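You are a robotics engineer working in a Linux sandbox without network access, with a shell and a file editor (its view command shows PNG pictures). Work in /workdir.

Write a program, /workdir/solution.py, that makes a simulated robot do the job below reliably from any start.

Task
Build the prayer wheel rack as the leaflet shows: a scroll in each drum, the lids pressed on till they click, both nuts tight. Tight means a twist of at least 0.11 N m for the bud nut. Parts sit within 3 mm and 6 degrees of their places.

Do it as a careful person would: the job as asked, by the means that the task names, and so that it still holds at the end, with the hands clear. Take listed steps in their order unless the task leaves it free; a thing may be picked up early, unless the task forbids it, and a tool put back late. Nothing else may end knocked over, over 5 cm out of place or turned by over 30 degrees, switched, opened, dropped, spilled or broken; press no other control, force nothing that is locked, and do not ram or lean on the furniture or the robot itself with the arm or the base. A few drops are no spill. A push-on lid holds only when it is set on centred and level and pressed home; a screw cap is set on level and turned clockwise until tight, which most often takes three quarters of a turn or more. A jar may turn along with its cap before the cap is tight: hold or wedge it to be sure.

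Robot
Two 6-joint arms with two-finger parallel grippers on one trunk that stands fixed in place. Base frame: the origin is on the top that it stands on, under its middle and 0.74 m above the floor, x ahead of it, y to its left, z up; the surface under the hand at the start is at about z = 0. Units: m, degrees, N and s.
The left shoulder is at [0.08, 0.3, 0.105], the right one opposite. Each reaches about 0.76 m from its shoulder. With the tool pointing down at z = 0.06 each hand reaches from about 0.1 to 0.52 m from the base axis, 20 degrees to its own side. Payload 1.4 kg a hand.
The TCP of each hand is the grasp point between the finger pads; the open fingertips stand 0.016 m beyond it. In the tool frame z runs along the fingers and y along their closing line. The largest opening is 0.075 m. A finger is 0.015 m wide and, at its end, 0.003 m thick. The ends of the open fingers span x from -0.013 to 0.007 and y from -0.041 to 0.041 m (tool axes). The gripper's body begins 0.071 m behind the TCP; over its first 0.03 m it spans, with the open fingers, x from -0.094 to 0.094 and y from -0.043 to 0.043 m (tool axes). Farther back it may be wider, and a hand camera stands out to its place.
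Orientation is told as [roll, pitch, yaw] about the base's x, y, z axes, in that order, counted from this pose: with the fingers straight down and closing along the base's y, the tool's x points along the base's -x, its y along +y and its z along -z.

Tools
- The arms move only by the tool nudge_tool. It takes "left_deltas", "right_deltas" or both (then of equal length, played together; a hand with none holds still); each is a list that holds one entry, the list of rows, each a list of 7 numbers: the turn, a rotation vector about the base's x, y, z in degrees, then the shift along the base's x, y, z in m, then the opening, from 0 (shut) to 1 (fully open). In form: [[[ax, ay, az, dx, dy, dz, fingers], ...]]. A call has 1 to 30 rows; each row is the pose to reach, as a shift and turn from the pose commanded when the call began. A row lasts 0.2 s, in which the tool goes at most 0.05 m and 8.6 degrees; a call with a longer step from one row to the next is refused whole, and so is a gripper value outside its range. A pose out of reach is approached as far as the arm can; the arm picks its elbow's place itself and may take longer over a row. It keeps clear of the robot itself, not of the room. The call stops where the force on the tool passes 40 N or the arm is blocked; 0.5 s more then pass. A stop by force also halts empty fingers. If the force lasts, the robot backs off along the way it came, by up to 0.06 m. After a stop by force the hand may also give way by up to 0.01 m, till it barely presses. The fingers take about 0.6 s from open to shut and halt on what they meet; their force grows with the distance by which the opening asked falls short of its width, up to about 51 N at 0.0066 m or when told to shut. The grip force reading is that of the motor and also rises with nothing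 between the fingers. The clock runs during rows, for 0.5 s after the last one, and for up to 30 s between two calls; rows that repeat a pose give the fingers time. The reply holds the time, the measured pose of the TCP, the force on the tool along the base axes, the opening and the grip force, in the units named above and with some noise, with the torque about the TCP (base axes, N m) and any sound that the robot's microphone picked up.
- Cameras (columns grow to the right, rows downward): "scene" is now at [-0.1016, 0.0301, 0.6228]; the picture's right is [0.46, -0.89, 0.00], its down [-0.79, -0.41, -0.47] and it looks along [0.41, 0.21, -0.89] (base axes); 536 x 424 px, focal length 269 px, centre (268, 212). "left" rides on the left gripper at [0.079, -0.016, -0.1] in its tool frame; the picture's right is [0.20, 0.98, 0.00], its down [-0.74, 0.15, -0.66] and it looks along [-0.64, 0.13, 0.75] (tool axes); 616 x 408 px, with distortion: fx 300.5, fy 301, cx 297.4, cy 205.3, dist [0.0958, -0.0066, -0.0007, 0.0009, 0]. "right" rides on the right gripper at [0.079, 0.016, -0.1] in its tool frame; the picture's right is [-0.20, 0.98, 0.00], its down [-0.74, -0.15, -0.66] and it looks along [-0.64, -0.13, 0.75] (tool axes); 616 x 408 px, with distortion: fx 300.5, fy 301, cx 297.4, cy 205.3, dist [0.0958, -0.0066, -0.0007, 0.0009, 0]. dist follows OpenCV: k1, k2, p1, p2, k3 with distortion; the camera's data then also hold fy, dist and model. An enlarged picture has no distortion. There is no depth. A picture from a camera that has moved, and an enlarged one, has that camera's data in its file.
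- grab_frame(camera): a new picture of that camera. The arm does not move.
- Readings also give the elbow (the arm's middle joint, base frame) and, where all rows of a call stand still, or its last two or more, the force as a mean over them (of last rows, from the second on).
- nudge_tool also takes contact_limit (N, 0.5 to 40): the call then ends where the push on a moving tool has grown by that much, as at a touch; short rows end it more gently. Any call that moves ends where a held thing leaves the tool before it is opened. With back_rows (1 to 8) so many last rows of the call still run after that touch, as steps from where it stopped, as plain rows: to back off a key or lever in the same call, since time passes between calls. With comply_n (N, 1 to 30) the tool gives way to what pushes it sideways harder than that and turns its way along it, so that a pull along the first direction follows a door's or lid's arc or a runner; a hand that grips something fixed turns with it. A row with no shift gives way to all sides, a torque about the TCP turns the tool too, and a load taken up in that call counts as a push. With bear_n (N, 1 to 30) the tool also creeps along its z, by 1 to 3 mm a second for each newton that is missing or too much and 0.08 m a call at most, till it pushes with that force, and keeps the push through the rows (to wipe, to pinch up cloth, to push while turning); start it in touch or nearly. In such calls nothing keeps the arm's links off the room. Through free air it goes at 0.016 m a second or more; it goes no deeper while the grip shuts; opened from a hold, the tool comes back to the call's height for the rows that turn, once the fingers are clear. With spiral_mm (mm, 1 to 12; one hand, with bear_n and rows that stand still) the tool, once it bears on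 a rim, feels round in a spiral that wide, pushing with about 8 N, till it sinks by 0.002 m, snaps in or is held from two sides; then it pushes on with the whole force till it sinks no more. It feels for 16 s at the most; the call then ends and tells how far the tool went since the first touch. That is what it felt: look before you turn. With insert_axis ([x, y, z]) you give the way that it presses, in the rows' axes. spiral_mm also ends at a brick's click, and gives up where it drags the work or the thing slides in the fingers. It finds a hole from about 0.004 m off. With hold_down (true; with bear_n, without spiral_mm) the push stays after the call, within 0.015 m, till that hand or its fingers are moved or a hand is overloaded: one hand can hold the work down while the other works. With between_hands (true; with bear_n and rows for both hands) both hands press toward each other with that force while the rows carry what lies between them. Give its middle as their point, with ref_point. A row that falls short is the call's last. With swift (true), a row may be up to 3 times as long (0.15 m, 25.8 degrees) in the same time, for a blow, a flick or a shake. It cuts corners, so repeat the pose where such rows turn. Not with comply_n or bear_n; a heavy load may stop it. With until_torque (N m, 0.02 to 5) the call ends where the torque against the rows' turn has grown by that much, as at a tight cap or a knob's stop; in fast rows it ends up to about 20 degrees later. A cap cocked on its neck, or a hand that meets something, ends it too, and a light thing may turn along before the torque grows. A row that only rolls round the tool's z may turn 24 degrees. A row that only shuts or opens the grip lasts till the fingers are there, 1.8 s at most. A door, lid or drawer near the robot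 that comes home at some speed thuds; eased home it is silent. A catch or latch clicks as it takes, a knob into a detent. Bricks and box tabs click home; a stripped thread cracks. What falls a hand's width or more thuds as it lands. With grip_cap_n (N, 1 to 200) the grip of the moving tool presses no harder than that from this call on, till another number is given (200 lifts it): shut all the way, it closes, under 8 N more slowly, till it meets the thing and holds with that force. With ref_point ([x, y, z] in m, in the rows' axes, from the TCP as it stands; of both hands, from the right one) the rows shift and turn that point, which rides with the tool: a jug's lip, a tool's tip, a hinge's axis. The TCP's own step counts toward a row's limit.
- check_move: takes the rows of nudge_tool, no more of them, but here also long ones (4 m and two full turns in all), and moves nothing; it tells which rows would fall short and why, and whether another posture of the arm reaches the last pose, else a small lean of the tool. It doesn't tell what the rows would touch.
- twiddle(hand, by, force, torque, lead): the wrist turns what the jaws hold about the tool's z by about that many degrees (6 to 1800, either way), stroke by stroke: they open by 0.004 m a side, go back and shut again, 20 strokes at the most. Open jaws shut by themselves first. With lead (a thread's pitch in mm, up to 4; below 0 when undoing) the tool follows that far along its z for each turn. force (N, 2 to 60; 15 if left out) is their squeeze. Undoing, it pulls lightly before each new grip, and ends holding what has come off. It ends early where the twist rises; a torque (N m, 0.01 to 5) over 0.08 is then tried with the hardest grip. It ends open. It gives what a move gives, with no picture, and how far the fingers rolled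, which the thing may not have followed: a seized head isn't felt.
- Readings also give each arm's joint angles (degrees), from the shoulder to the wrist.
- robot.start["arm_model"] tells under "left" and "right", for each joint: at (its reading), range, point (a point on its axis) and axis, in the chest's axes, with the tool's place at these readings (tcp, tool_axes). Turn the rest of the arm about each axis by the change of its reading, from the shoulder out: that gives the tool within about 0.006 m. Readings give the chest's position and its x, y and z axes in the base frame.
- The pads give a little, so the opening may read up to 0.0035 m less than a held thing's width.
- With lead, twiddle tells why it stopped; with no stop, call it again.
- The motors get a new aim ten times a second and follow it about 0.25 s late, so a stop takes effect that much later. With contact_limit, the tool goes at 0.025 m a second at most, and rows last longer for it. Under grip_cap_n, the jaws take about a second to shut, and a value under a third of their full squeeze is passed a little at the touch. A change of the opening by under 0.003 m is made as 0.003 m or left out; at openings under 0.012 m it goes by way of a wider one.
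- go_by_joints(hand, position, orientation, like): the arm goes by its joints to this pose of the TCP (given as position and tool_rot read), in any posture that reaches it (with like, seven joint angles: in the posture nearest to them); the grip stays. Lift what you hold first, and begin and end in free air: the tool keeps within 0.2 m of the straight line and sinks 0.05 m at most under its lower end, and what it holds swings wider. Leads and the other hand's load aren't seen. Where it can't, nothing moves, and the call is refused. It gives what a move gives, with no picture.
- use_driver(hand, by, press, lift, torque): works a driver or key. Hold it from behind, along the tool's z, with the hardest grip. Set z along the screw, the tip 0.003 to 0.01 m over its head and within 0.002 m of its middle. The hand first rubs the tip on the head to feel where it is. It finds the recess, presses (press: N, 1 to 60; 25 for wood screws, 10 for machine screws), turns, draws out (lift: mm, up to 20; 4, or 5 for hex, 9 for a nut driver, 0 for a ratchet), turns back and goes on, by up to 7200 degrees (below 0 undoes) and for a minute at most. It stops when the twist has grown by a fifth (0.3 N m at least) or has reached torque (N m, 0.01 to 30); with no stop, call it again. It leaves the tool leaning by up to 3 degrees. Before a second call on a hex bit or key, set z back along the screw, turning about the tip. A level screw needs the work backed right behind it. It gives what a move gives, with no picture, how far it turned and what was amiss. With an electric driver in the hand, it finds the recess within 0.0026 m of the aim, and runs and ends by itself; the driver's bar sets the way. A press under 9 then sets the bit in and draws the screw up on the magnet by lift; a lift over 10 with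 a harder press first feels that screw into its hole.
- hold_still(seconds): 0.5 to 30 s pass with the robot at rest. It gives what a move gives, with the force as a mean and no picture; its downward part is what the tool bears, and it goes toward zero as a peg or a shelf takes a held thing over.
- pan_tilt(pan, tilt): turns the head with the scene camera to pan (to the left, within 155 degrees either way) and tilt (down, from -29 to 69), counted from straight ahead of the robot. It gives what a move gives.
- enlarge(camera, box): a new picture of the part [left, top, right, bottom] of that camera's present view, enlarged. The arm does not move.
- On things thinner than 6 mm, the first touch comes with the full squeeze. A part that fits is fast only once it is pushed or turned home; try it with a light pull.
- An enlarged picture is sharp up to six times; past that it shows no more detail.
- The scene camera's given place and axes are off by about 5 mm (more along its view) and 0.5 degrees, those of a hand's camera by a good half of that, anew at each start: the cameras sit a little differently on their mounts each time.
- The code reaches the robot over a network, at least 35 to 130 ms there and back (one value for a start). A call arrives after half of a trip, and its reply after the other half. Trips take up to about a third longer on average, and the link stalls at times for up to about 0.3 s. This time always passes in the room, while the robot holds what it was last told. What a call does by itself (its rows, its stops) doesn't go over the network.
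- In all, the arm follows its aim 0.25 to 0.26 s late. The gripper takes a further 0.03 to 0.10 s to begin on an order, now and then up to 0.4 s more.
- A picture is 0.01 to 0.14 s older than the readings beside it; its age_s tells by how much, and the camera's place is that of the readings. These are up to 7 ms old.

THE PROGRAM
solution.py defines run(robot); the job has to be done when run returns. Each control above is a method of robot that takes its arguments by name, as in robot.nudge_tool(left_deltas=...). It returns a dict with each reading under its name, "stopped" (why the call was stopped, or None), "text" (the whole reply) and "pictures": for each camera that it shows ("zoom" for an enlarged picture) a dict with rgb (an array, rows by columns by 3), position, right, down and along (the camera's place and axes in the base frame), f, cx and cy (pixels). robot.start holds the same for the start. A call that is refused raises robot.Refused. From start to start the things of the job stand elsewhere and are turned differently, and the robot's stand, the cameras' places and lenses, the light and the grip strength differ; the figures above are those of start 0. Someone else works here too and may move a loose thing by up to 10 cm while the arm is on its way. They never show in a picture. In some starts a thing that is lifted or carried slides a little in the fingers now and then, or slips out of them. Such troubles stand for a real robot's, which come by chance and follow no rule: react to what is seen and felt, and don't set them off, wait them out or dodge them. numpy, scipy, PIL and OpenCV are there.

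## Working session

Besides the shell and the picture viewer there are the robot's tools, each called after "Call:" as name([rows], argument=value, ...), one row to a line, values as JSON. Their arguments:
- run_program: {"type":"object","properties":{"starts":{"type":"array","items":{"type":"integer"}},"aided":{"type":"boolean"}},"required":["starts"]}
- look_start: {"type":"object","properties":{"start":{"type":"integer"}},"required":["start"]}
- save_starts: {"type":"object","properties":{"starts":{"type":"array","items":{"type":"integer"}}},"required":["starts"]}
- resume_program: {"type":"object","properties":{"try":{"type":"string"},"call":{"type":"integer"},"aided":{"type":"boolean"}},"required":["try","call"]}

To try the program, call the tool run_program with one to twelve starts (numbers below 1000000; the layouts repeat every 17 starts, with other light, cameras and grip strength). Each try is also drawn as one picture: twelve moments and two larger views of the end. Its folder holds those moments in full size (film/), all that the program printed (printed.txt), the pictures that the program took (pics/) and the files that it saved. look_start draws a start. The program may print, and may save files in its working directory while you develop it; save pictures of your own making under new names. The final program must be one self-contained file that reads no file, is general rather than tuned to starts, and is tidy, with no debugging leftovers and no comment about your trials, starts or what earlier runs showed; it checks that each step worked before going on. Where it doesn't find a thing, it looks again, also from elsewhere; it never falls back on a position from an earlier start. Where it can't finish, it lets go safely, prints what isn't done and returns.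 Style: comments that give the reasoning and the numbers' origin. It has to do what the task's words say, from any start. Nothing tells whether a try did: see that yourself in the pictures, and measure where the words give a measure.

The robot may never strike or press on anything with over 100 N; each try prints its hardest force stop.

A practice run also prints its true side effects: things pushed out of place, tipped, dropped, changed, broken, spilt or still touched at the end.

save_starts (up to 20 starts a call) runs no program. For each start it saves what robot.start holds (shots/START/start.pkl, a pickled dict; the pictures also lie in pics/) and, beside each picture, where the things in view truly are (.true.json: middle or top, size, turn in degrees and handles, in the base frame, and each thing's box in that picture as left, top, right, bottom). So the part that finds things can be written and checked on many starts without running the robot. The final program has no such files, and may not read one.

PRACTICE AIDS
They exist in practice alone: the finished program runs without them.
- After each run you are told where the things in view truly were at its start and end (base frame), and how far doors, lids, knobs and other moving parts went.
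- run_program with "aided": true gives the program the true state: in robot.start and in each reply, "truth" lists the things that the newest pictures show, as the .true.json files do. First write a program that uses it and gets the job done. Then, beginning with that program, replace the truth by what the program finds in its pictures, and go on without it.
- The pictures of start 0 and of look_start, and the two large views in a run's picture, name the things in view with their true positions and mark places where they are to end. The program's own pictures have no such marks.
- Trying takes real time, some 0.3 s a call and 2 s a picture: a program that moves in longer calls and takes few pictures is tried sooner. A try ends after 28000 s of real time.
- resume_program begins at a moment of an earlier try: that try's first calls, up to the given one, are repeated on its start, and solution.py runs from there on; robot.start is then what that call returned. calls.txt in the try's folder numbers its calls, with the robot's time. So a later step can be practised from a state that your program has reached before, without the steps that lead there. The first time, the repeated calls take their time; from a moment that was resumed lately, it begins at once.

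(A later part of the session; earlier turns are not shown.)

```bash
cd /workdir && grep -n "CHECKPOINT rail" runs/045_start1017/log.txt | head -2; ./sg 045_start1017 700 1500 "SETB|put_on|held|PLAN|grope|threaded|set down|SEATED|found|lost|SHORT|ERR" | cut -c1-190
```

```text
935: 831  618.4 CHECKPOINT rail real 864
957: 881  642.1 CHECKPOINT rail real 911
 701 503.9 TEXT go_by_joints 
 724 534.8 PLAN lid [0.4267 0.1509 -0. ] right grasp 7 facing 48 lean 0 cost 0.86 None
 742 549.0 held lid [0.13 0.37 -0. -1.3 -0.08 -0.61]
 742 549.0 put_on lid -76 facing 28 drop 0.0 cost 0.40
 763 563.5 ERR lid view 1.0 lat 0.4 up -0.1 dist 140 | z -0.4 true [289. 193. 137.]
 767 565.5 threaded lid 0 0 [0.18 -0.16 0.21 0.23 -0.43 -10.09]
 767 565.5 ERR lid view -0.2 lat 0.2 up -0.1 dist 140 | z -0.0 true [290. 194. 121.]
 777 572.8 TEXT nudge_tool right joints allow a turn about the tool's z of: [120.0, -120.0] | heard: snap
 782 575.6 SEATED lid -76 True [-76.31 -0.28 75.79]
 782 575.6 ERR lid view -0.0 lat 0.1 up -1.3 dist 140 | z -1.2 true [290. 194. 90.]
 784 578.1 PLAN lid [0.2888 -0.1182 -0. ] left grasp 5 facing -60 lean 0 cost 0.65 None
 805 599.8 held lid [-0. 0.34 -0. -0.26 0.11 -0.98]
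 805 599.8 put_on lid 0 facing 23 drop 0.0 cost 0.53
 814 607.6 ERR lid view -0.2 lat -0.3 up 0.4 dist 143 | z 0.4 true [290. 270. 135.]
 818 609.7 threaded lid 0 0 [0.09 0.34 -0.02 -0.15 0.09 -9.27]
 818 609.7 ERR lid view -0.1 lat -0.1 up -0.2 dist 143 | z -0.1 true [290. 270. 122.]
 824 614.1 TEXT nudge_tool left joints allow a turn about the tool's z of: [140.0, -110.0] | heard: snap
 829 616.3 SEATED lid 0 True [-0.34 0.38 76.79]
 829 616.3 ERR lid view -0.5 lat -0.3 up -0.5 dist 143 | z -0.1 true [290. 270. 90.]
 831 618.4 PLAN rail [0.1735 0.2942 0. ] left grasp 4 facing 0 lean 0 cost 5.52 None
 834 623.6 SETBACK the left arm fell short 
 837 627.0 TEXT go_by_joints 
 881 642.1 PLAN rail [0.1735 0.2942 0. ] left grasp 4 facing 0 lean 0 cost 8.06 None
 887 652.4 SETBACK the left arm fell short 
 890 656.0 TEXT go_by_joints 
 937 670.0 PLAN rail [0.1735 0.2941 0. ] left grasp 14 facing 0 lean 0 cost 11.50 [0.18 0. ]
 951 685.8 held rail [-0.04 -0.26 0. 0.5 0.2 0.37]
 961 697.7 set down rail [0.181 -0.0001 0.0068] off [1.06 -0.13 -0.68] tilt 0 rest 0 cost 0.20
 965 700.5 PLAN rail [0.1808 0.0004 0. ] right grasp 25 facing 180 lean 0 cost 5.08 None
 982 722.1 held rail [0.18 0.31 0.64 1.09 -0.24 0.89]
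 982 722.1 put_on rail 0 facing 0 drop 0.0 cost 0.38
 986 727.1 fit rail right BAD share 0.32 n 90 maha 2.7 d [0.01 -0.09 0.31 0.03 0.82 0.12] sd [0.2576 0.2496 0.212 ] f 300 swell 0.19
 986 727.1 fit rail right BAD share 0.36 n 89 maha 0.9 d [-0.66 0.57 0.25 -1.92 0.71 -1.03] sd [0.2948 0.2936 0.2774] f 300 swell -0.02
 990 731.1 fit stand right BAD share 0.40 n 33 maha 1.2 d [-0.1 -0.07 -0.26 -0.41 -3.17 1.2 ] sd [1.53 0.63 0.96] f 300 swell -0.05
 990 731.1 fit stand right BAD share 0.37 n 45 maha 6.8 d [0.06 0.09 -3.61 1.19 4.38 0.23] sd [3.04 0.59 1.32] f 300 swell -0.02
 990 731.1 SETBACK the stand isn't seen where it was 
1030 750.5 put_on rail 0 facing 0 drop 0.0 cost 2.74
1038 761.8 fit stand right BAD share 0.34 n 65 maha 3.6 d [-0.07 -0.11 0.49 1.81 4.73 1.89] sd [1.7 0.78 0.79] f 300 swell -0.02
1038 761.8 fit stand right BAD share 0.31 n 54 maha 0.5 d [-0.04 -0.12 0.67 1.44 1.57 0.71] sd [2.47 1.11 1.04] f 300 swell 0.00
1038 761.8 SETBACK the stand isn't seen where it was 
1083 779.6 SETBACK the rail can't be set down as it is held 
1086 786.8 TEXT go_by_joints 
1127 799.5 put_on rail 0 facing 0 drop 0.0 cost 5.24
1135 810.2 fit stand right BAD share 0.35 n 67 maha 2.7 d [0.03 -0.13 0.36 2.26 4.63 0.98] sd [1.7 0.75 0.77] f 300 swell -0.02
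1135 810.2 SETBACK the stand isn't seen where it was 
1172 826.0 SETBACK the rail can't be set down as it is held 
1175 832.4 TEXT go_by_joints 
1217 845.2 put_on rail 0 facing 0 drop 0.0 cost 7.74
1231 862.4 fit rail right BAD share 0.31 n 126 maha 5.4 d [-0.06 0.4 0.01 -0.08 -0.07 -0.42] sd [0.2371 0.1639 0.1479] f 300 swell -0.15
1245 876.5 SETBACK the right hand doesn't come to rest at the stand 
1248 878.5 TEXT go_by_joints 
1289 892.5 SETBACK the rail can't be set down as it is held 
1292 899.1 TEXT go_by_joints 
1331 910.6 put_on rail 0 facing 0 drop 0.0 cost 10.19
1339 922.4 fit stand right BAD share 0.29 n 67 maha 0.6 d [-0.05 -0.09 0.19 1.21 1.88 0.82] sd [1.64 0.86 0.85] f 300 swell -0.01
1339 922.4 fit stand right BAD share 0.30 n 70 maha 1.1 d [-0.1 -0.15 1.35 1.45 -0.91 0.8 ] sd [2.18 0.87 0.98] f 300 swell -0.18
1339 922.4 SETBACK the stand isn't seen where it was 
1375 937.8 SETBACK the rail can't be set down as it is held 
1378 943.6 TEXT go_by_joints 
1416 955.3 put_on rail 0 facing 0 drop 0.0 cost 12.66
1420 963.5 fit rail right BAD share 0.19 n 105 maha 0.9 d [0.02 -0.12 0.05 -0. 0.04 0.18] sd [0.2285 0.2098 0.161 ] f 300 swell 0.21
1439 979.0 ERR rail view 2.5 lat -1.2 up -0.4 dist 169 | z -0.4 true [288. 268. 145.]
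1442 981.0 grope [-10.78 -11.84]
1443 981.0 threaded rail 0 0 [0.18 0.32 -0.09 0.53 -0.93 -10.77]
1443 981.0 ERR rail view 1.5 lat -0.9 up -2.1 dist 168 | z -2.1 true [290. 269. 130.]
1447 985.2 fit stand right BAD share 0.00 n 0 maha 0.0 d [0. 0. 0. 0. 0. 0.] sd [1.63 1.2 1.61] f 300 swell 0.05
1447 985.2 SEATED rail 0 True [0.07 -0.09 105.76]
1447 985.2 ERR rail view -0.1 lat 0.7 up -0.6 dist 165 | z -0.6 true [291. 270. 114.]
1449 987.7 PLAN nut [0.2111 0.5239 0. ] left grasp 6 facing 60 lean 0 cost 1.10 None
1482 1010.1 held nut [-0.52 -0.74 -0.01 -2.29 0.05 0.97]
1482 1010.1 put_on nut 128 facing 24 drop 0.0 cost 0.94
1495 1017.6 ERR nut view 0.1 lat -0.5 up 0.9 dist 134 | z 0.8 true [295. 372. 135.]
1495 1017.6 ERR nut view 0.9 lat -0.4 up 0.8 dist 134 | z 0.4 true [295. 372. 135.]
```

```bash
cd /workdir && grep "SETB\|TIGHT\| stroke height\|STROKE" runs/045_start1008/log.txt | cut -c1-150; grep "grope" runs/045_start{206,1003,1004,1008,1009}/log.txt | cut -c1-100
```

```text
 331  277.1 SETBACK the drum isn't seen where it was 
 862  689.0 STROKE left cost 2.31 [ -15. -165.] tilt 20
 898  715.8 stroke height 6.5 idle 0.086
 909  730.7 stroke height 6.2 idle 0.091
 920  745.2 stroke height 5.8 idle 0.096
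 931  759.9 stroke height 5.5 idle 0.097
 942  774.5 stroke height 5.0 idle 0.096
 953  788.8 stroke height 4.7 idle 0.091
 964  802.8 stroke height 4.2 idle 0.086
 975  816.9 stroke height 3.7 idle 0.091
 986  831.1 stroke height 3.2 idle 0.086
 997  845.2 stroke height 2.9 idle 0.090
1008  859.6 stroke height 2.4 idle 0.095
1019  873.7 stroke height 2.0 idle 0.090
1030  888.5 stroke height 1.6 idle 0.086
1041  903.1 stroke height 1.3 idle 0.086
1052  917.3 stroke height 1.0 idle 0.086
1063  931.8 stroke height 1.0 idle 0.086
1070  937.1 TIGHT [0.22 0.24] height 1.0
1158  993.7 STROKE left cost 2.36 [-165. -315.] tilt 20
1192 1018.6 stroke height 7.8 idle 0.076
1203 1032.9 stroke height 7.3 idle 0.068
1214 1049.2 stroke height 7.2 idle 0.068
1228 1067.7 stroke height 7.9 idle 0.072
1242 1085.8 stroke height 8.2 idle 0.076
1256 1103.9 stroke height 8.1 idle 0.078
1270 1120.1 stroke height 7.8 idle 0.081
1284 1136.7 stroke height 7.5 idle 0.083
1298 1154.8 stroke height 7.2 idle 0.081
1312 1173.0 stroke height 6.7 idle 0.083
1326 1191.2 stroke height 6.5 idle 0.081
1340 1209.6 stroke height 6.2 idle 0.083
1354 1229.2 stroke height 5.7 idle 0.085
1368 1247.8 stroke height 5.3 idle 0.085
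1379 1263.9 stroke height 4.9 idle 0.086
1390 1280.8 stroke height 5.0 idle 0.086
1397 1288.9 TIGHT [0.22 0.23] height 4.9
1397 1288.9 SETBACK the nut sticks above the rail 
1441 1303.6 STROKE left cost 2.88 [-180. -330.] tilt 20
1474 1325.5 stroke height 3.0 idle 0.082
1481 1331.2 TIGHT [0.21 0.32] height 2.9
runs/045_start206/log.txt: 668  514.0 grope [0.06 0.36]
runs/045_start206/log.txt: 671  520.7 grope [ -0.19 -11.65]
runs/045_start206/log.txt: 674  527.4 grope [-7.35 -8.2 ]
runs/045_start1003/log.txt: 718  519.0 grope [-8.74 -7.02]
runs/045_start1004/log.txt: 727  612.7 grope [-2.21 -0.87]
runs/045_start1004/log.txt: 730  619.5 grope [-6.17 -1.34]
runs/045_start1004/log.txt: 733  626.4 grope [-7.65 -6.63]
runs/045_start1008/log.txt: 750  604.2 grope [-4.16 -1.4 ]
runs/045_start1008/log.txt: 753  611.0 grope [-3.93 -1.43]
runs/045_start1008/log.txt: 756  617.7 grope [-8.25 -7.02]
runs/045_start1009/log.txt: 729  514.7 grope [-8.82 -6.58]
```

```bash
cd /workdir && cat src/f_plan.py
```

```text
# ---------------------------------------------------------------------------------------------
# Planning: which arm takes a part at which angle, and by which way it gets there
# ---------------------------------------------------------------------------------------------

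YAWS = np.arange(0, 360, 12)
TILTS = (-36, -24, -12, 0, 10, 20, 30, 40, 48, 55)
SLANTS, SWINGS = np.arange(-180, 180, 6), np.arange(-54, 61, 6)  # fingers to a fallen part's axis, to the plumb
DROPS = np.array([0, 4, 8, 12, 16, 20, 24, 28, 33, 40]) * MM
RELAY = 3.0  # what it costs to set a part down on the way, on the scale of the other costs
HOP = 8 * MM  # how far the hand rises between the strokes on a nut, and about how far the nut sinks in all
HANDY = 0.62  # m from an arm's base; from some 0.67 on, the hand can't get down to a low part


def apart(A, B):
    """For each set of balls in A, its least clearance from the balls B."""
    d = norm(A[..., :, None, :3] - B[..., None, :, :3], axis=-1) - A[..., :, None, 3] - B[..., None, :, 3]
    return d.min((-1, -2))


def from_body(hand, Q, balls):
    """For each posture, the clearance of forearm and hand (balls in tool axes) from the robot itself."""
    limbs, balls = link_balls(hand, Q), carried(forward(hand, Q), balls)
    both = np.concatenate([balls, limbs[:, 6:]], 1)
    feet = np.min([foot.distance(both[..., :3]) for foot in FEET], 0) - both[..., 3]
    return np.min([feet.min(1), apart(both, FIXED_BALLS), apart(balls, limbs[:, :5])], 0)


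def allowed(hand, Q, width):
    """The clearance from itself as the robot judges it: by its readings, and with 11 mm more round
    the fingers and the gripper's body."""
    balls = hand_balls(hand, width)[::-2]
    balls[:, 3] += 0.011 * (balls[:, 2] > -0.1)
    # A wrist over the base's axis would leave open which way the base joint turns.
    wrist = apply(turn(2, -Q[:, 0]), links(hand, Q)[3][:, None, :3, 3] - base_of(hand))[:, 0, 0]
    return np.minimum(from_body(hand, Q, balls), wrist - 0.02)


def from_things(rig, balls, arm, skip):
    """For each set of balls, its clearance from the table and from what stands on it."""
    P, r = balls[..., :3], balls[..., 3]
    d = np.minimum(rig.from_clutter(P), P[..., 2] + 0.012 * (r < 3.5 * MM)) - r  # tips may skim the table
    for thing in rig.things:
        if thing is not skip and thing.carrier is not arm:
            pose = thing.pose()
            near = (norm(P - pose[:3, 3], axis=-1) - r < thing.size + 0.05) & (P[..., 2] - r < pose[2, 3] + 0.18)
            d[near] = np.minimum(d[near], thing.distance(P[near]) - r[near])
    return d.min(-1)


def room(rig, arm, Q, width, load=None, skip=None, present=False):
    """For each posture, the least clearance of arm, hand and load (balls in tool axes) from all else.
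    The other arm counts as it stands at present, or else by the column that it can't get out of the way."""
    if not 0 < len(Q) <= 200:  # in batches, to keep the arrays small
        batches = [room(rig, arm, Q[i:i + 200], width, load, skip, present) for i in range(0, len(Q), 200)]
        return np.concatenate([[]] + batches)
    true, balls = arm.true(Q), hand_balls(arm.hand, width)
    balls = balls if load is None else np.vstack([balls, load])
    tool = forward(arm.hand, true)
    both = np.concatenate([link_balls(arm.hand, true), carried(tool, balls)], 1)
    least = np.min([from_things(rig, both[:, 6:], arm, skip), allowed(arm.hand, Q, width),
                    from_body(arm.hand, true, balls[::-2]) + 4 * MM]
                   + [3 * MM * (norm(Q - bump, axis=1) - 10) for bump in arm.bumps], 0)
    base = base_of(rig.other(arm).hand)
    other = rig.other(arm).balls(every=10) if present else chain(base + 0.04 * UP, base + 0.3 * UP, 0.045, 6)
    other = other[norm(other[:, None, None, :3] - both[:, 5::40, :3], axis=-1).min((1, 2)) < 0.35]
    return np.minimum(least, apart(both, other) - 0.02) if len(other) else least  # both arms' places are unsure


def burden(arm):
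    """The balls of an arm's load in tool axes, if it has one."""
    return carried(arm.load.local(), part_balls(arm.load.name)) if arm.load else None


def lifted(arm, T, height):
    """Poses that far above T (either may be an array). Where the arm can't keep the orientation up
    there, with a few degrees and millimetres to spare, the tool leans outward. Close to the arm's
    own base it also moves outward, once the fingers are clear, or the camera would meet the arm."""
    height, away = np.asarray(height)[..., None], (T[..., :3, 3] - base_of(arm.hand)) * [1, 1, 0]
    out, about = T + 0 * height[..., None], turn(2, heading(away))
    out[..., :3, 3] += height * UP + unit(away) * np.clip(height - 0.03, 0, 0.03) * ramp(norm(away, axis=-1)[..., None], 0.14, 0.11)
    for lean in (4, 8, 14, 22, 32):
        Q = arm.posture(out)
        short = (room_in_joints(Q) < 3) | (spare_reach(Q) < 3 * MM)
        if not short.any():
            break
        out[..., :3, :3] = np.where(short[..., None, None], about @ turn(1, -lean) @ inv(about) @ T, out)[..., :3, :3]
    return out


def tip_height(T):
    """How high the fingertips' lowest corner is with the tool at T (or at each of an array of poses)."""
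    z, back, front = FINGER[0][:3]
    return apply(T, np.array([[back, 0, z], [front, 0, z]]) * MM)[..., 2].min(-1)


def grasp(tilt, low, pad, along=0.0):
    """The tool's pose in an upright part's axes, the tips' lowest corner at the height low."""
    R = pointing(0, tilt)
    return shift(along - apply(R, pad)[0], 0, low - tip_height(R)) @ R


def grasps(kind):
    """The ways to hold a kind of part, and their costs: 20 degrees of tilt set the pads plumb."""
    if kind in ENDWISE.values():
        alongs = np.tile([0, -0.2, 0.2], 2)  # as shares of its diameter
        holds = [grasp(18, kind.low, kind.pad, along * KINDS[kind.name].width) for along in alongs]
        return inv(lying(kind.name, 90)) @ turn(2, np.repeat([90, -90], 3)) @ holds, 3 * np.abs(alongs)
    alongs = (0, -0.03, 0.03) if kind.name == "rail" else (0,)
    found = [(grasp(tilt, kind.low, kind.pad, along), ((tilt - 18) / 35) ** 2 + 30 * abs(along))
             for tilt in TILTS for along in alongs]
    # Far out, the camera under the hand meets the table. It does so later if the very tips take
    # a tall part at its top.
    if kind.height > 0.03:
        found += [(grasp(tilt, kind.height - 0.011, np.array([0, 0, 0.012])), 3.0) for tilt in (55, 59, 63)]
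    return tuple(map(np.array, zip(*found)))


def headings(kind):
    return turn(2, (0, 180) if kind.name == "rail" else YAWS)


def open_width(kind):
    return kind.width + 0.018  # the hand is lined up to about 4 mm before it comes down


def posture_cost(Q):
    """Far from the joints' limits, with a straight wrist and with reach to spare is best, so that
    a part that sits a little off can still be lined up. Infinite where out of reach."""
    margin = room_in_joints(Q)
    cost = 2.5 * np.exp(-np.maximum(margin, 0) / 7) + 3 * np.exp(-spare_reach(Q) / 0.012)
    return np.where(margin > 2, cost + (Q[..., 4] / 50) ** 2 + (Q[..., 5] / 130) ** 2, np.inf)


def pose_cost(arm, poses):
    """The postures for these poses, and their cost. What is like a pose that has failed costs more."""
    Q = arm.posture(poses)
    cost = posture_cost(Q)
    for T in arm.shunned:
        turned = 3 - (poses[:, :3, :3] * T[:3, :3]).sum((1, 2))  # about the angle squared
        cost += 2.5 * np.exp(-turned / 0.2 - (norm(poses[:, :2, 3] - T[:2, 3], axis=1) / 0.06) ** 2)
    return Q, cost


def tightness(clearance):
    return np.where(clearance > 0, 3 * np.exp(-np.maximum(clearance, 0) / 0.005), np.inf)


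def blindness(rig, arm, Q, points, skip):
    """A cost for each posture in which something stands between the camera and its point."""
    eyes = (forward(arm.hand, arm.true(Q)) @ arm.lens)[:, :3, 3]
    sight = points[:, None] + (eyes - points)[:, None] * np.linspace(0.15, 0.9, 12)[:, None]
    return 2.5 * ramp(from_things(rig, np.pad(sight, ((0, 0), (0, 0), (0, 1))), arm, skip), 0.008, -0.003)


def table_costs(rig, arm, kind, poses, skip=None):
    """What it costs to come down to each of these tool poses on the table with open fingers."""
    flat = poses.reshape(-1, 4, 4)
    Q, cost = pose_cost(arm, flat)
    fine = np.flatnonzero(np.isfinite(cost))
    top = arm.posture(lifted(arm, flat[fine], 0.06))
    fine, top = fine[room_in_joints(top) > 2], top[room_in_joints(top) > 2]
    total, both = np.full(len(flat), np.inf), (Q[fine], top)
    clear = np.minimum(*(room(rig, arm, q, open_width(kind), skip=skip) for q in both))
    blind = np.maximum(*(blindness(rig, arm, q, apply(flat[fine], kind.pad[None])[:, 0], skip) for q in both))
    total[fine] = cost[fine] + tightness(clear) + blind + 0.7 * np.maximum(1 - tip_height(flat[fine]) / MM, 0)
    return total.reshape(poses.shape[:-2])


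def seat_costs(rig, arm, kind, poses, skip=None):
    """For tool poses that hold a part on its seat: the cost, and how far above the seat the hand has
    to let go. Only bush, drum and scroll may slide the rest of the way."""
    flat, rise = poses.reshape(-1, 4, 4), kind.tip - kind.seat
    cost = pose_cost(arm, shift(z=rise + 0.008) @ flat)[1]
    total, drop = np.full(len(flat), np.inf), np.zeros(len(flat))
    for height in DROPS if kind.name in ("bush", "drum", "scroll") else DROPS[:1]:
        fine = np.flatnonzero(cost + 60 * height < total)
        Q = arm.posture(shift(z=height + (kind.rest - kind.seat) / 2) @ flat[fine])
        fine, Q = fine[room_in_joints(Q) > 2], Q[room_in_joints(Q) > 2]
        here = cost[fine] + 60 * height + 0.5 * tightness(room(rig, arm, Q, kind.width + 0.007, skip=skip) - MM)
        if kind.name == "lid" and len(Q):  # the commands that press it home have to be allowed too
            Q = Q + arm.bearing(Q, kind.pad, PRESSES[-1])
            here += 3 * ramp(np.minimum(allowed(arm.hand, Q, kind.width) / MM, 3 * room_in_joints(Q)), 12, -12)
        drop[fine[here < total[fine]]] = height
        total[fine] = np.minimum(total[fine], here)
    return total.reshape(poses.shape[:-2]), drop.reshape(poses.shape[:-2])


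def free_spots(rig, part, clear_of=None):
    """Poses on bare table between the arms where a part can be set down to be taken anew."""
    known = np.array([t.pose()[:2, 3] for t in rig.things] + [base_of(hand)[:2] for hand in SIDE], np.float32)
    hull, outline_balls, found = cv2.convexHull(known), part_balls(part.name), []
    bare = cv2.erode(cv2.morphologyEx(rig.bare.astype(np.uint8), cv2.MORPH_CLOSE, disc(4)), disc(3))
    yaws = range(0, 180, 30) if part.name == "rail" else (0,)
    for x, y, yaw in itertools.product(np.arange(0.12, 0.44, 0.03), np.arange(-0.24, 0.25, 0.03), yaws):
        T = shift(x, y) @ turn(2, yaw)
        P = apply(T, outline_balls[:, :3])
        if cv2.pointPolygonTest(hull, (x, y), True) > -0.05 and sample(bare, (P[:, 1::-1] - GRID[0, 0, 1::-1]) / CELL).all():
            found.append((T, P))
    P = np.array([P for _, P in found]).reshape(len(found), -1, 3)
    gaps = [t.distance(P).min(1) - 0.05 * (t is clear_of) for t in rig.things if t is not part]
    gaps += [s.distance(P).min(1) for s in FEET] + [rig.from_clutter(P).min(1)]
    score = np.minimum(np.min(gaps, 0), 0.06) - 0.1 * np.array([abs(T[1, 3]) + abs(T[0, 3] - 0.25) for T, _ in found])
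    spots = []
    for i in np.argsort(-score):
        if np.min(gaps, 0)[i] > 0.02 and all(norm(found[i][0] - T) > 0.07 for T in spots) and len(spots) < 8:
            spots.append(found[i][0])
    return spots


def seat_of(rig, kind, place):
    return rig.stand.pose() @ shift(place * MM, 0, kind.seat)


def hold_costs(rig, part, pose):
    """By arm and hold: what it costs to take a part from this pose on the table, and with which
    facing. In a tight corner finer steps are tried, and a sideways lean, which the pads square out."""
    holds, liking = grasps(part.kind)
    facings, extra = headings(part.kind), 0.0
    for _ in range(1 + (part.name in ROUND)):
        poses = pose @ facings @ holds[:, None]
        costs = np.array([table_costs(rig, arm, part.kind, poses, part) for arm in rig.arms]) + liking[:, None] + extra
        best = costs.min(2), facings[costs.argmin(2)]
        if costs.min() < 2.5:
            break
        leans, pivot = np.repeat([0, -6, 6], 60), shift(z=part.kind.low)
        facings, extra = turn(2, np.arange(180) * 6) @ pivot @ turn(0, leans) @ inv(pivot), np.abs(leans) / 6
    return best


def clearings(rig, part, cost, reckon):
    """Ways to move a loose neighbour without which a part's cost, as reckon() gives it, would be so
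    much less that this pays. Each is given as for cheapest."""
    for other in rig.loose() if cost > RELAY + 1 else ():
        if other is not part and not other.tilt and other.distance(part.middle()) < 0.13:
            rig.things.remove(other)
            without = reckon()
            rig.things.append(other)
            if without + RELAY < cost:
                take, facing = hold_costs(rig, other, other.pose())
                return [(take + hold_costs(rig, other, spot)[0], facing, other, spot)
                        for spot in free_spots(rig, other, clear_of=part)]
    return []


def cheapest(rig, options):
    """Of options (costs by arm and hold, facings, part, spot) the best, as (arm, part, hold, facing, spot)."""
    total, facing, part, spot = min(options, key=lambda option: option[0].min())
    a, g = np.unravel_index(total.argmin(), total.shape)
    log("PLAN", part.name, part.pose()[:3, 3], rig.arms[a].hand, "grasp", g, "facing %.0f lean %.0f" % (heading(facing[a, g][:, 0]), 57.3 * facing[a, g][2, 1]), "cost %.2f" % total.min(), None if spot is None else spot[:2, 3])  #DEV
    if not np.isfinite(total.min()):
        raise Setback(f"no arm can take the {part.name} to its place")
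    return rig.arms[a], part, grasps(part.kind)[0][g], facing[a, g], spot


def giving(rig, kind, place):
    """By arm and hold: what it costs to put a kind of part on that place of the stand."""
    poses = seat_of(rig, kind, place) @ headings(kind) @ grasps(kind)[0][:, None]
    return np.array([seat_costs(rig, arm, kind, poses)[0].min(1) for arm in rig.arms])


def raking(rig, arm, part, hold):
    """The best stroke with which the rail, hanging from the hand like a hoe's blade, draws a far part
    in: its cost, and the rail's poses above the table beyond the part, on it there, and at the end."""
    away, best = part.middle() - base_of(arm.hand), (np.inf, None)
    balls, extent = carried(inv(hold), part_balls("rail")), norm(part_balls(part.name)[:, :2], axis=1).max()
    top = 2 * part.middle()[2]
    for aside, lean in itertools.product((0, -15, 15, -30, 30), (5, 15, 25)):
        touch = extent + top * np.tan(np.radians(lean))
        end = touch - 0.02 - (norm(away[:2]) - HANDY) / np.cos(np.radians(aside))  # the rail gives by 2 cm
        # The way is checked 6 cm beyond its end, for the part that is pushed ahead needs room too.
        stops = [(touch + 0.02, top + 0.025), (touch + 0.02, 0), (end, 0)] + [(x, 0) for x in np.linspace(touch, end - 0.06, 8)]
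        poses = (shift(*part.middle()[:2]) @ turn(2, heading(away) + aside) @ np.array([shift(x, 0, z) for x, z in stops])
                 @ turn(1, -90 - lean) @ shift(SHAPES["rail"][0].half[0], 0, -KINDS["rail"].height))
        Q, costs = pose_cost(arm, shift(z=0.012) @ poses @ hold)
        if costs.max() < best[0]:
            cost = costs.max() + tightness(room(rig, arm, Q, KINDS["rail"].width, balls, part).min()) + abs(aside) / 60
            best = min(best, (cost, poses[:3]), key=lambda entry: entry[0])
    return best


def choose(rig, parts, gives):
    """Given what each of some uses costs by arm and hold, which to serve next, and what to take for it
    and how: (the use's index, arm, part, hold, facing, spot). The tool's pose in the part's axes is
    facing @ hold. With a spot the part is only set down there: it is in the way of another one, or no
    single hold suits both the table and the use."""
    takes, facings = zip(*(hold_costs(rig, part, part.pose()) for part in parts))
    liking = grasps(parts[0].kind)[1]
    direct = np.array([[(take + give).min() for give in gives] for take in takes])
    relayed = np.array([[take.min() + (give + liking).min() + RELAY for give in gives] for take in takes])
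    costs = np.minimum(np.minimum(direct, relayed), 99)
    count = min(costs.shape)
    pairs = min((list(zip(p, s)) for p in itertools.combinations(range(len(parts)), count)
                 for s in itertools.permutations(range(len(gives)), count)), key=lambda pairs: sum(costs[p] for p in pairs))
    i, j = min(pairs, key=lambda pair: costs[pair])
    part = parts[i]
    options = [(takes[i] + gives[j], facings[i], part, None)]
    for spot in free_spots(rig, part) if relayed[i, j] < direct[i, j] else ():
        there = hold_costs(rig, part, spot)[0]
        options.append((takes[i] + there + (there + gives[j]).min() + RELAY, facings[i], part, spot))
    options += clearings(rig, part, takes[i].min(), lambda: hold_costs(rig, part, part.pose())[0].min())
    log("choose", part.name, j, "take %.2f give %.2f" % (takes[i].min(), gives[j].min()))  #DEV
    return j, *cheapest(rig, options)


def outcome(kind, tilts):
    """For a fallen part that is let go at these tilts: the rest that it comes to, and a cost for
    how far it has to topple for that."""
    period = 180 if kind.name in EITHER_WAY_UP else 360
    tilts, rests = np.abs((tilts + period / 2) % period - period / 2)[..., None], np.array((0,) + kind.rests)
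    costs = np.where((rests > 0) == (tilts > kind.rights), np.abs(tilts - rests) / 20, np.inf)
    return rests[costs.argmin(-1)], costs.min(-1)


def landings(rig, arm, part, poses):
    """For tool poses at which a part that is being turned touches the table: how much higher it has
    to be let go for the tilted hand to stay clear, and what that costs."""
    balls = hand_balls(arm.hand, OPEN)
    balls = balls[balls[:, 3] > 5 * MM]
    drops = np.maximum(6 * MM - (apply(poses, balls[:, :3])[..., 2] - balls[:, 3]).min(-1), 0)
    raised = poses + drops[..., None, None] * (shift(z=1) - np.eye(4))
    return drops, table_costs(rig, arm, part.kind, raised, part) + (drops / 0.02) ** 2


def prospects(rig, part, spots):
    """What it still costs to get a fallen part upright: once it is let go (by its tilt, the spot and
    its heading), and while it is held (by the arm and the fingers' slant to the part's axis). The
    hand swings through 90 degrees at best, and only with the part lying at a favourable heading."""
    kind, half = part.kind, len(YAWS) // 2
    ends = np.array([spot @ shift(z=max(kind.waist, 0.011)) @ pointing(YAWS, SWINGS[:, None]) @ shift(*-kind.pad)
                     for spot in spots])
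    drops, costs = np.swapaxes([landings(rig, arm, part, ends) for arm in rig.arms], 0, 1)  # by arm, spot, swing, yaw
    rests, topple = outcome(kind, SLANTS)
    after = np.tile(np.where(rests == 0, topple, np.inf)[:, None, None], (1, len(spots), len(YAWS)))

    def held(slants):
        tilts = np.round((slants[:, None] - SWINGS + 180) / 6).astype(int) % len(SLANTS)
        return (costs.min((1, 3))[:, None] + after.min((1, 2))[tilts]).min(2)

    for rest in kind.rests:  # each builds on those that are nearer upright
        along, against = (np.where(drops > 0, np.inf, costs + held(SWINGS + side * rest)[:, None, :, None]).min((0, 2))
                          for side in (1, -1))
        left = RELAY + np.minimum(along, np.roll(against, half, 1))
        for k in np.flatnonzero(rests == rest):
            after[k] = topple[k] + (np.roll(left, half * (SLANTS[k] < 0), 1) if rest < 180 else left.min(1)[:, None])
    return after, held(SLANTS)


def choose_turn(rig, part):
    """How to take a part that has fallen over, so that a swing of the hand about the fingers' closing
    line brings it nearest to upright: (arm, part, hold, facing, spots). A neighbour may have to go
    first, or the part may have to be laid in the open."""
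    kind, spots = TIPPED[part.name], free_spots(rig, part)[:5]
    holds = shift(z=kind.waist) @ pointing(0, SLANTS) @ shift(*-kind.pad)
    facings = turn(2, (0, 180) if part.tilt % 180 else YAWS)
    poses = part.pose() @ facings @ holds[:, None]

    def takes():
        costs, downward = np.full((2,) + poses.shape[:2], np.inf), poses[..., 2, 2] < -0.6
        costs[:, downward] = [table_costs(rig, arm, kind, poses[downward], part) for arm in rig.arms]
        return costs

    take = takes()
    aside = clearings(rig, part, take.min(), lambda: takes().min())
    if aside:
        *move, spot = cheapest(rig, aside)
        return *move, [spot]
    if part.tilt == 90 and part.name in ENDWISE and take.min() > RELAY:
        part.kind = ENDWISE[part.name]
        by_ends, facing = hold_costs(rig, part, part.pose())
        if by_ends.min() + RELAY < take.min():
            return *cheapest(rig, [(by_ends, facing, part, None)])[:-1], spots
    part.kind = kind
    total = take + prospects(rig, part, spots)[1][..., None]
    a, g, h = np.unravel_index(total.argmin(), total.shape)
    log("TURN", part.name, part.middle(), part.tilt, rig.arms[a].hand, "cost %.2f take %.2f" % (total.min(), take[a, g, h]), "slant", SLANTS[g], "facing", h)  #DEV
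    if not np.isfinite(total.min()):
        raise Setback(f"no arm can get at the {part.name} that has fallen over")
    return rig.arms[a], part, holds[g], facings[h], spots


def choose_hold(rig, part):
    """The arm, the hold and the facing with which to grip a part where it sits on the stand."""
    holds, liking = grasps(part.kind)
    poses = part.pose() @ headings(part.kind) @ holds[:, None]
    costs = np.array([seat_costs(rig, arm, part.kind, poses, part)[0] + liking[:, None] for arm in rig.arms])
    if not np.isfinite(costs.min()):
        raise Setback(f"no arm can get at the {part.name}")
    a, g, h = np.unravel_index(costs.argmin(), costs.shape)
    return rig.arms[a], holds[g], headings(part.kind)[h]


def choose_stroke(rig, nut):
    """The arm, the hold and the clockwise run of facings with which to turn a nut on its stud."""
    yaws, options = -np.arange(0, 360, 7.5), []
    for arm, (hold, liking) in itertools.product(rig.arms, zip(*grasps(nut.kind))):
        poses = nut.pose() @ turn(2, yaws) @ hold
        Q, cost = arm.posture(poses), np.maximum(*(pose_cost(arm, shift(z=z) @ poses)[1] for z in (-HOP, HOP)))
        fine = np.isfinite(cost)
        cost[fine] += liking + tightness(room(rig, arm, Q[fine], open_width(nut.kind), skip=nut))
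        for count in (25, 21, 17, 13, 9, 6):
            mean = np.mean([np.roll(cost, -k) for k in range(count)], 0)
            options.append((mean.min() + 25 / count, arm, hold, yaws[mean.argmin()] + yaws[:count]))
    cost, *choice = min(options, key=lambda option: option[0])
    log("STROKE", choice[0].hand, "cost %.2f" % cost, choice[2][[0, -1]], "tilt %.0f" % np.degrees(np.arccos(-choice[1][2, 2])))  #DEV
    if not np.isfinite(cost):
        raise Setback("no arm can turn the nut")
    return choice


def tucked(arm, base, reach=0.23):
    """A posture drawn in toward the arm's base, the fingertips well above the stand and the jars."""
    place = shift(*base_of(arm.hand)[:2]) @ turn(2, base) @ shift(reach, 0, 0.21)
    return inverse(arm.hand, place @ pointing(0, 22))


def travel(rig, arm, goal, alone=False):
    """Go to a posture by the way that best combines shortness and clearance. The ways tried first
    lead up and in from both ends; if none of them is clear, their corners are varied at random."""
    if room_in_joints(goal) < 0:
        raise Setback("a pose is out of reach")
    if not alone:
        park(rig, rig.other(arm), arm.balls(goal, every=10))
    arm.regain_track()
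    load, width, escapes, rated = burden(arm), max(arm.width, arm.opening * OPEN), [], []
    for q in (arm.q, goal):
        T = forward(arm.hand, arm.true(q))
        high, home = arm.posture(lifted(arm, T, max(0.19 - T[2, 3], 0.02))), tucked(arm, q[0])
        escapes.append([[], [home]] + [[high], [high, home]] * bool(room_in_joints(high) > 2))
    ways = [out + back[::-1] + [goal] for out in escapes[0] for back in escapes[1]]
    ends = room(rig, arm, np.array([arm.q, goal]), width, load, present=True)
    for _ in range(5):
        for way in ways:
            path = arm.spaced(way, 0.025, 10, arm.q)
            clear = room(rig, arm, path, width, load, present=True)
            cost = 0.04 * len(path) + np.exp(-np.maximum(clear, -0.03) / 0.012).sum() + 30 * (clear.min() < 0)
            rated.append((cost, clear.min(), way, path))
        rated.sort(key=lambda entry: entry[0])
        for cost, least, way, path in [entry for entry in rated if entry[1] > min(*ends, 0.006) - 0.003][:3]:
            probe = path[np.linspace(0, len(path) - 1, min(len(path), 30)).astype(int)]
            log("travel", arm.hand, "try", _, "rows", len(path), "room %.3f" % least, ends, goal)  #DEV
            if least > min(ends[0], 0) - 0.004 and arm.reachable(probe) == len(probe):
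                try:
                    return arm.swing(way)
                except Setback as trouble:
                    if re.search("blocked|force", str(trouble)):  # something that isn't on the map is just ahead
                        arm.bumps.append(path[norm(path - arm.q, axis=1).argmin():][:3][-1])
                    raise
        ways = [[np.clip(q + rig.chance.normal(size=6) * 15, LIMITS[0] + 8, LIMITS[1] - 8)
                 for q in way[:-1] or [(arm.q + goal) / 2]] + [goal] for _, _, way, _ in rated[:4] * 5]
    arm.adrift = True
    raise Setback(f"no clear way for the {arm.hand} arm")


def park(rig, arm, clear_of=None):
    """Draw an arm in and turn it outward, as far as what stands beside the table allows. Its elbow
    then leans back, so it stays farther out where the other arm (given as balls) needs that room."""
    Q = np.array([tucked(arm, outward * SIDE[arm.hand], reach) for reach in (0.23, 0.36) for outward in (60, 45, 30, 15, 0)])
    there = np.abs(Q - arm.q).max(1) < 3
    merit = np.minimum(room(rig, arm, Q, OPEN, burden(arm), present=True), 0.03) + 2 * MM * there
    if clear_of is not None:
        merit += 0.5 * np.minimum(apart(arm.balls(Q, every=10), clear_of), 0.07)
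    if not there[merit.argmax()]:
        travel(rig, arm, Q[merit.argmax()], alone=True)


def outlooks(rig, arm, point, distances, margin):
    """Postures from which the hand's camera sees a point above the fingers in its picture."""
    aims = [apply(arm.lens, d * unit(np.array([0, -0.3, 1]))) for d in distances]
    poses = np.array([shift(*point) @ pointing(YAWS, tilt) @ shift(*-aim)
                      for tilt in range(-30, 50, 10) for aim in aims]).reshape(-1, 4, 4)
    Q = arm.posture(poses)
    Q = Q[(room_in_joints(Q) > 5) & (np.abs(Q[:, 4]) < 45) & (np.abs(Q[:, 0]) < 110)]
    clear = room(rig, arm, Q, OPEN)
    return Q[clear > np.clip(0.75 * clear.max(initial=0), 0.02, margin)]


def vantage(rig, point, distances, merit):
    """An arm and a posture from which a point is in plain sight; merit rates an array of camera poses."""
    options = []
    for arm in rig.arms:
        Q = outlooks(rig, arm, point, distances, 0.04) if not arm.load else []
        if len(Q):
            cost = 0.1 * posture_cost(Q) + 0.2 * blindness(rig, arm, Q, np.tile(point, (len(Q), 1)), None)
            cost += 0.15 * (point[1] * SIDE[arm.hand] < 0) - merit(forward(arm.hand, arm.true(Q)) @ arm.lens)
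            options.append((cost.min(), arm, Q[cost.argmin()]))
    if not options:
        raise Setback("no hand can look there")
    return min(options, key=lambda option: option[0])[1:]


def coverage(cameras, points):
    """How well each camera pose shows each point: above the fingers, and steeply, as less is then hidden."""
    x, y, depth = np.moveaxis(apply(inv(cameras), points), -1, 0)
    shown = (np.abs(x) < 0.9 * depth) & (np.abs(y / depth + 0.3) < 0.3) & (depth < 0.6)
    return shown * unit(cameras[..., None, :3, 3] - points)[..., 2] ** 2
```

```bash
cd /workdir && ./sg 045_start1017 831 837 "." | cut -c1-260; ./sg 045_start1017 881 890 "." | cut -c1-260; ./sg 045_start1017 982 991 "." | cut -c1-220; python - <<'EOF'
import cv2,numpy as np
ims=[cv2.imread('runs/045_start1017/fits/%04d.jpg'%n) for n in (986,990,1038,1447)]
ims=[cv2.resize(i,(770,510)) for i in ims]
cv2.imwrite('/tmp/a.jpg',np.vstack([np.hstack(ims[:2]),np.hstack(ims[2:])]))
EOF
```

```text
 831 618.4 follow left miss [0. -0.09 0.11 -0.32 -0. -0. ] mm [0.8768 -0.1103 -0.0926] way [0. 1. -1. 1. 0. 0.] 
 831 618.4 CHECKPOINT rail real 864
 831 618.4 choose rail 0 take 1.19 give 0.31
 831 618.4 PLAN rail [0.1735 0.2942 0. ] left grasp 4 facing 0 lean 0 cost 5.52 None
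 831 618.4 travel left try 0 rows 14 room 0.009 [0.03 0.01] [20.29 -8.6 131.73 77.21 -21.15 52.97]
 834 623.6 follow left miss [-0.39 -0.8 -1.83 -0.11 -3.05 -2.37] mm [10.69 -3.8 10.74] way [1. 1. 1. 1. -1. 1.] 
 834 623.6 SETBACK the left arm fell short 
 836 626.2 follow left miss [0.23 0.38 0.01 0.16 0.24 -0.41] mm [-0.33 1.01 -1.13] way [1. 1. -1. 1. -1. -1.] 
 837 627.0 TEXT go_by_joints 
 837 627.0 regained left [0.1 -0.1 0. -0.2 0. 0.3]
 837 627.0 travel left try 0 rows 13 room 0.056 [0.06 0.08] [60. -16.38 99.02 75.37 0. -0. ]
 881 642.1 CHECKPOINT rail real 911
 881 642.1 choose rail 0 take 1.84 give 0.32
 881 642.1 PLAN rail [0.1735 0.2942 0. ] left grasp 4 facing 0 lean 0 cost 8.06 None
 881 642.1 travel left try 0 rows 17 room 0.007 [0.08 0.01] [20.01 -8.93 131.92 77.17 -20.98 52.87]
 884 650.3 follow left miss [0.29 0.03 0.08 0.33 0.28 0.03] mm [-1.58 0.8 -0.1 ] way [1. 1. 1. 1. -1. 1.] 
 885 650.3 fit rail left OK share 0.82 n 86 maha 1.7 d [0.38 0.1 0.37 -1.55 2.66 -0.24] sd [0.1962 0.2263 0.8134] f 300 swell -0.21
 887 652.4 follow left miss [-0.4 -3.61 -3.6 0.63 -5.08 -4.57] mm [22.05 -1.55 21.3 ] way [1. -1. 1. -1. 1. -1.] 
 887 652.4 SETBACK the left arm fell short 
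 889 655.2 follow left miss [-0.13 0.04 0.09 -0.19 0.49 0.16] mm [-0.44 0.42 -1.57] way [1. -1. 1. 1. -1. -1.] CUT
 890 656.0 TEXT go_by_joints 
 890 656.0 regained left [0.1 -0.2 0. 0. 0. 0.2]
 890 656.0 travel left try 0 rows 13 room 0.043 [0.04 0.08] [60. -16.38 99.02 75.37 0. -0. ]
 982 722.1 fit rail right OK share 0.62 n 91 maha 2.5 d [0.15 0.23 0.72 -0.7 -0.23 0.52] sd [0.3539 0.4766 0.2187] f 300 swell 0.09
 982 722.1 fit rail right OK share 0.62 n 89 maha 1.0 d [0.84 0.32 0.43 -2.68 0.42 0.8 ] sd [0.2726 0.6945 0.223 ] f 300 swell -0.01
 982 722.1 fit rail right OK share 0.62 n 89 maha 0.3 d [0.87 0.3 0.48 -2.68 0.54 0.83] sd [0.2758 0.7942 0.2346] f 300 swell 0.00
 982 722.1 held rail [0.18 0.31 0.64 1.09 -0.24 0.89]
 982 722.1 put_on rail 0 facing 0 drop 0.0 cost 0.38
 982 722.1 travel right try 0 rows 20 room 0.050 [0.06 0.05] [56.83 44.59 42.63 41.02 26.16 22.49]
 985 727.1 follow right miss [-0.23 -0.59 0.67 0.28 0.04 -0.19] mm [0.26 -3.55 0.59] way [1. 1. -1. 1. -1. -1.] 
 986 727.1 fit rail right BAD share 0.32 n 90 maha 2.7 d [0.01 -0.09 0.31 0.03 0.82 0.12] sd [0.2576 0.2496 0.212 ] f 300 swell 0.19
 986 727.1 fit rail right BAD share 0.36 n 89 maha 0.9 d [-0.66 0.57 0.25 -1.92 0.71 -1.03] sd [0.2948 0.2936 0.2774] f 300 swell -0.02
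 986 727.1 fit rail right OK share 0.60 n 126 maha 11.1 d [0.06 4.16 -1.33 -1.38 -5.15 -1. ] sd [0.2739 0.2585 0.2371] f 300 swell -0.20
 986 727.1 fit stand right OK share 0.72 n 80 maha 2.4 d [0.64 0.02 0.03 -0.38 2.44 0.25] sd [1.37 0.44 0.56] f 300 swell -0.18
 986 727.1 travel right try 0 rows 4 room 0.025 [0.06 0.03] [62.45 33.8 62.14 31.13 24.61 17.46]
 989 731.1 follow right miss [0.25 -1. 0.16 0.17 0.19 0.04] mm [-3.91 -1.07 8.24] way [1. -1. 1. -1. -1. -1.] 
 990 731.1 fit rail right OK share 0.58 n 126 maha 0.8 d [-0.11 -0.01 -0.11 -0.02 -0.24 0.03] sd [0.1945 0.2015 0.1788] f 300 swell -0.16
 990 731.1 fit rail right OK share 0.65 n 130 maha 3.6 d [0.83 -0.22 -0.57 6.98 -0.22 -0.19] sd [0.2209 0.2337 0.137 ] f 300 swell -0.04
 990 731.1 fit rail right OK share 0.63 n 126 maha 0.3 d [0.09 -0.05 -0.29 0.7 -0.76 0.1 ] sd [0.2489 0.2523 0.229 ] f 300 swell -0.06
 990 731.1 fit stand right BAD share 0.40 n 33 maha 1.2 d [-0.1 -0.07 -0.26 -0.41 -3.17 1.2 ] sd [1.53 0.63 0.96] f 300 swell -0.05
 990 731.1 fit stand right BAD share 0.37 n 45 maha 6.8 d [0.06 0.09 -3.61 1.19 4.38 0.23] sd [3.04 0.59 1.32] f 300 swell -0.02
 990 731.1 SETBACK the stand isn't seen where it was 
 990 731.1 travel right try 0 rows 30 room 0.006 [0.03 0.03] [-15. -16.38 99.02 75.37 0. 0. ]
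```

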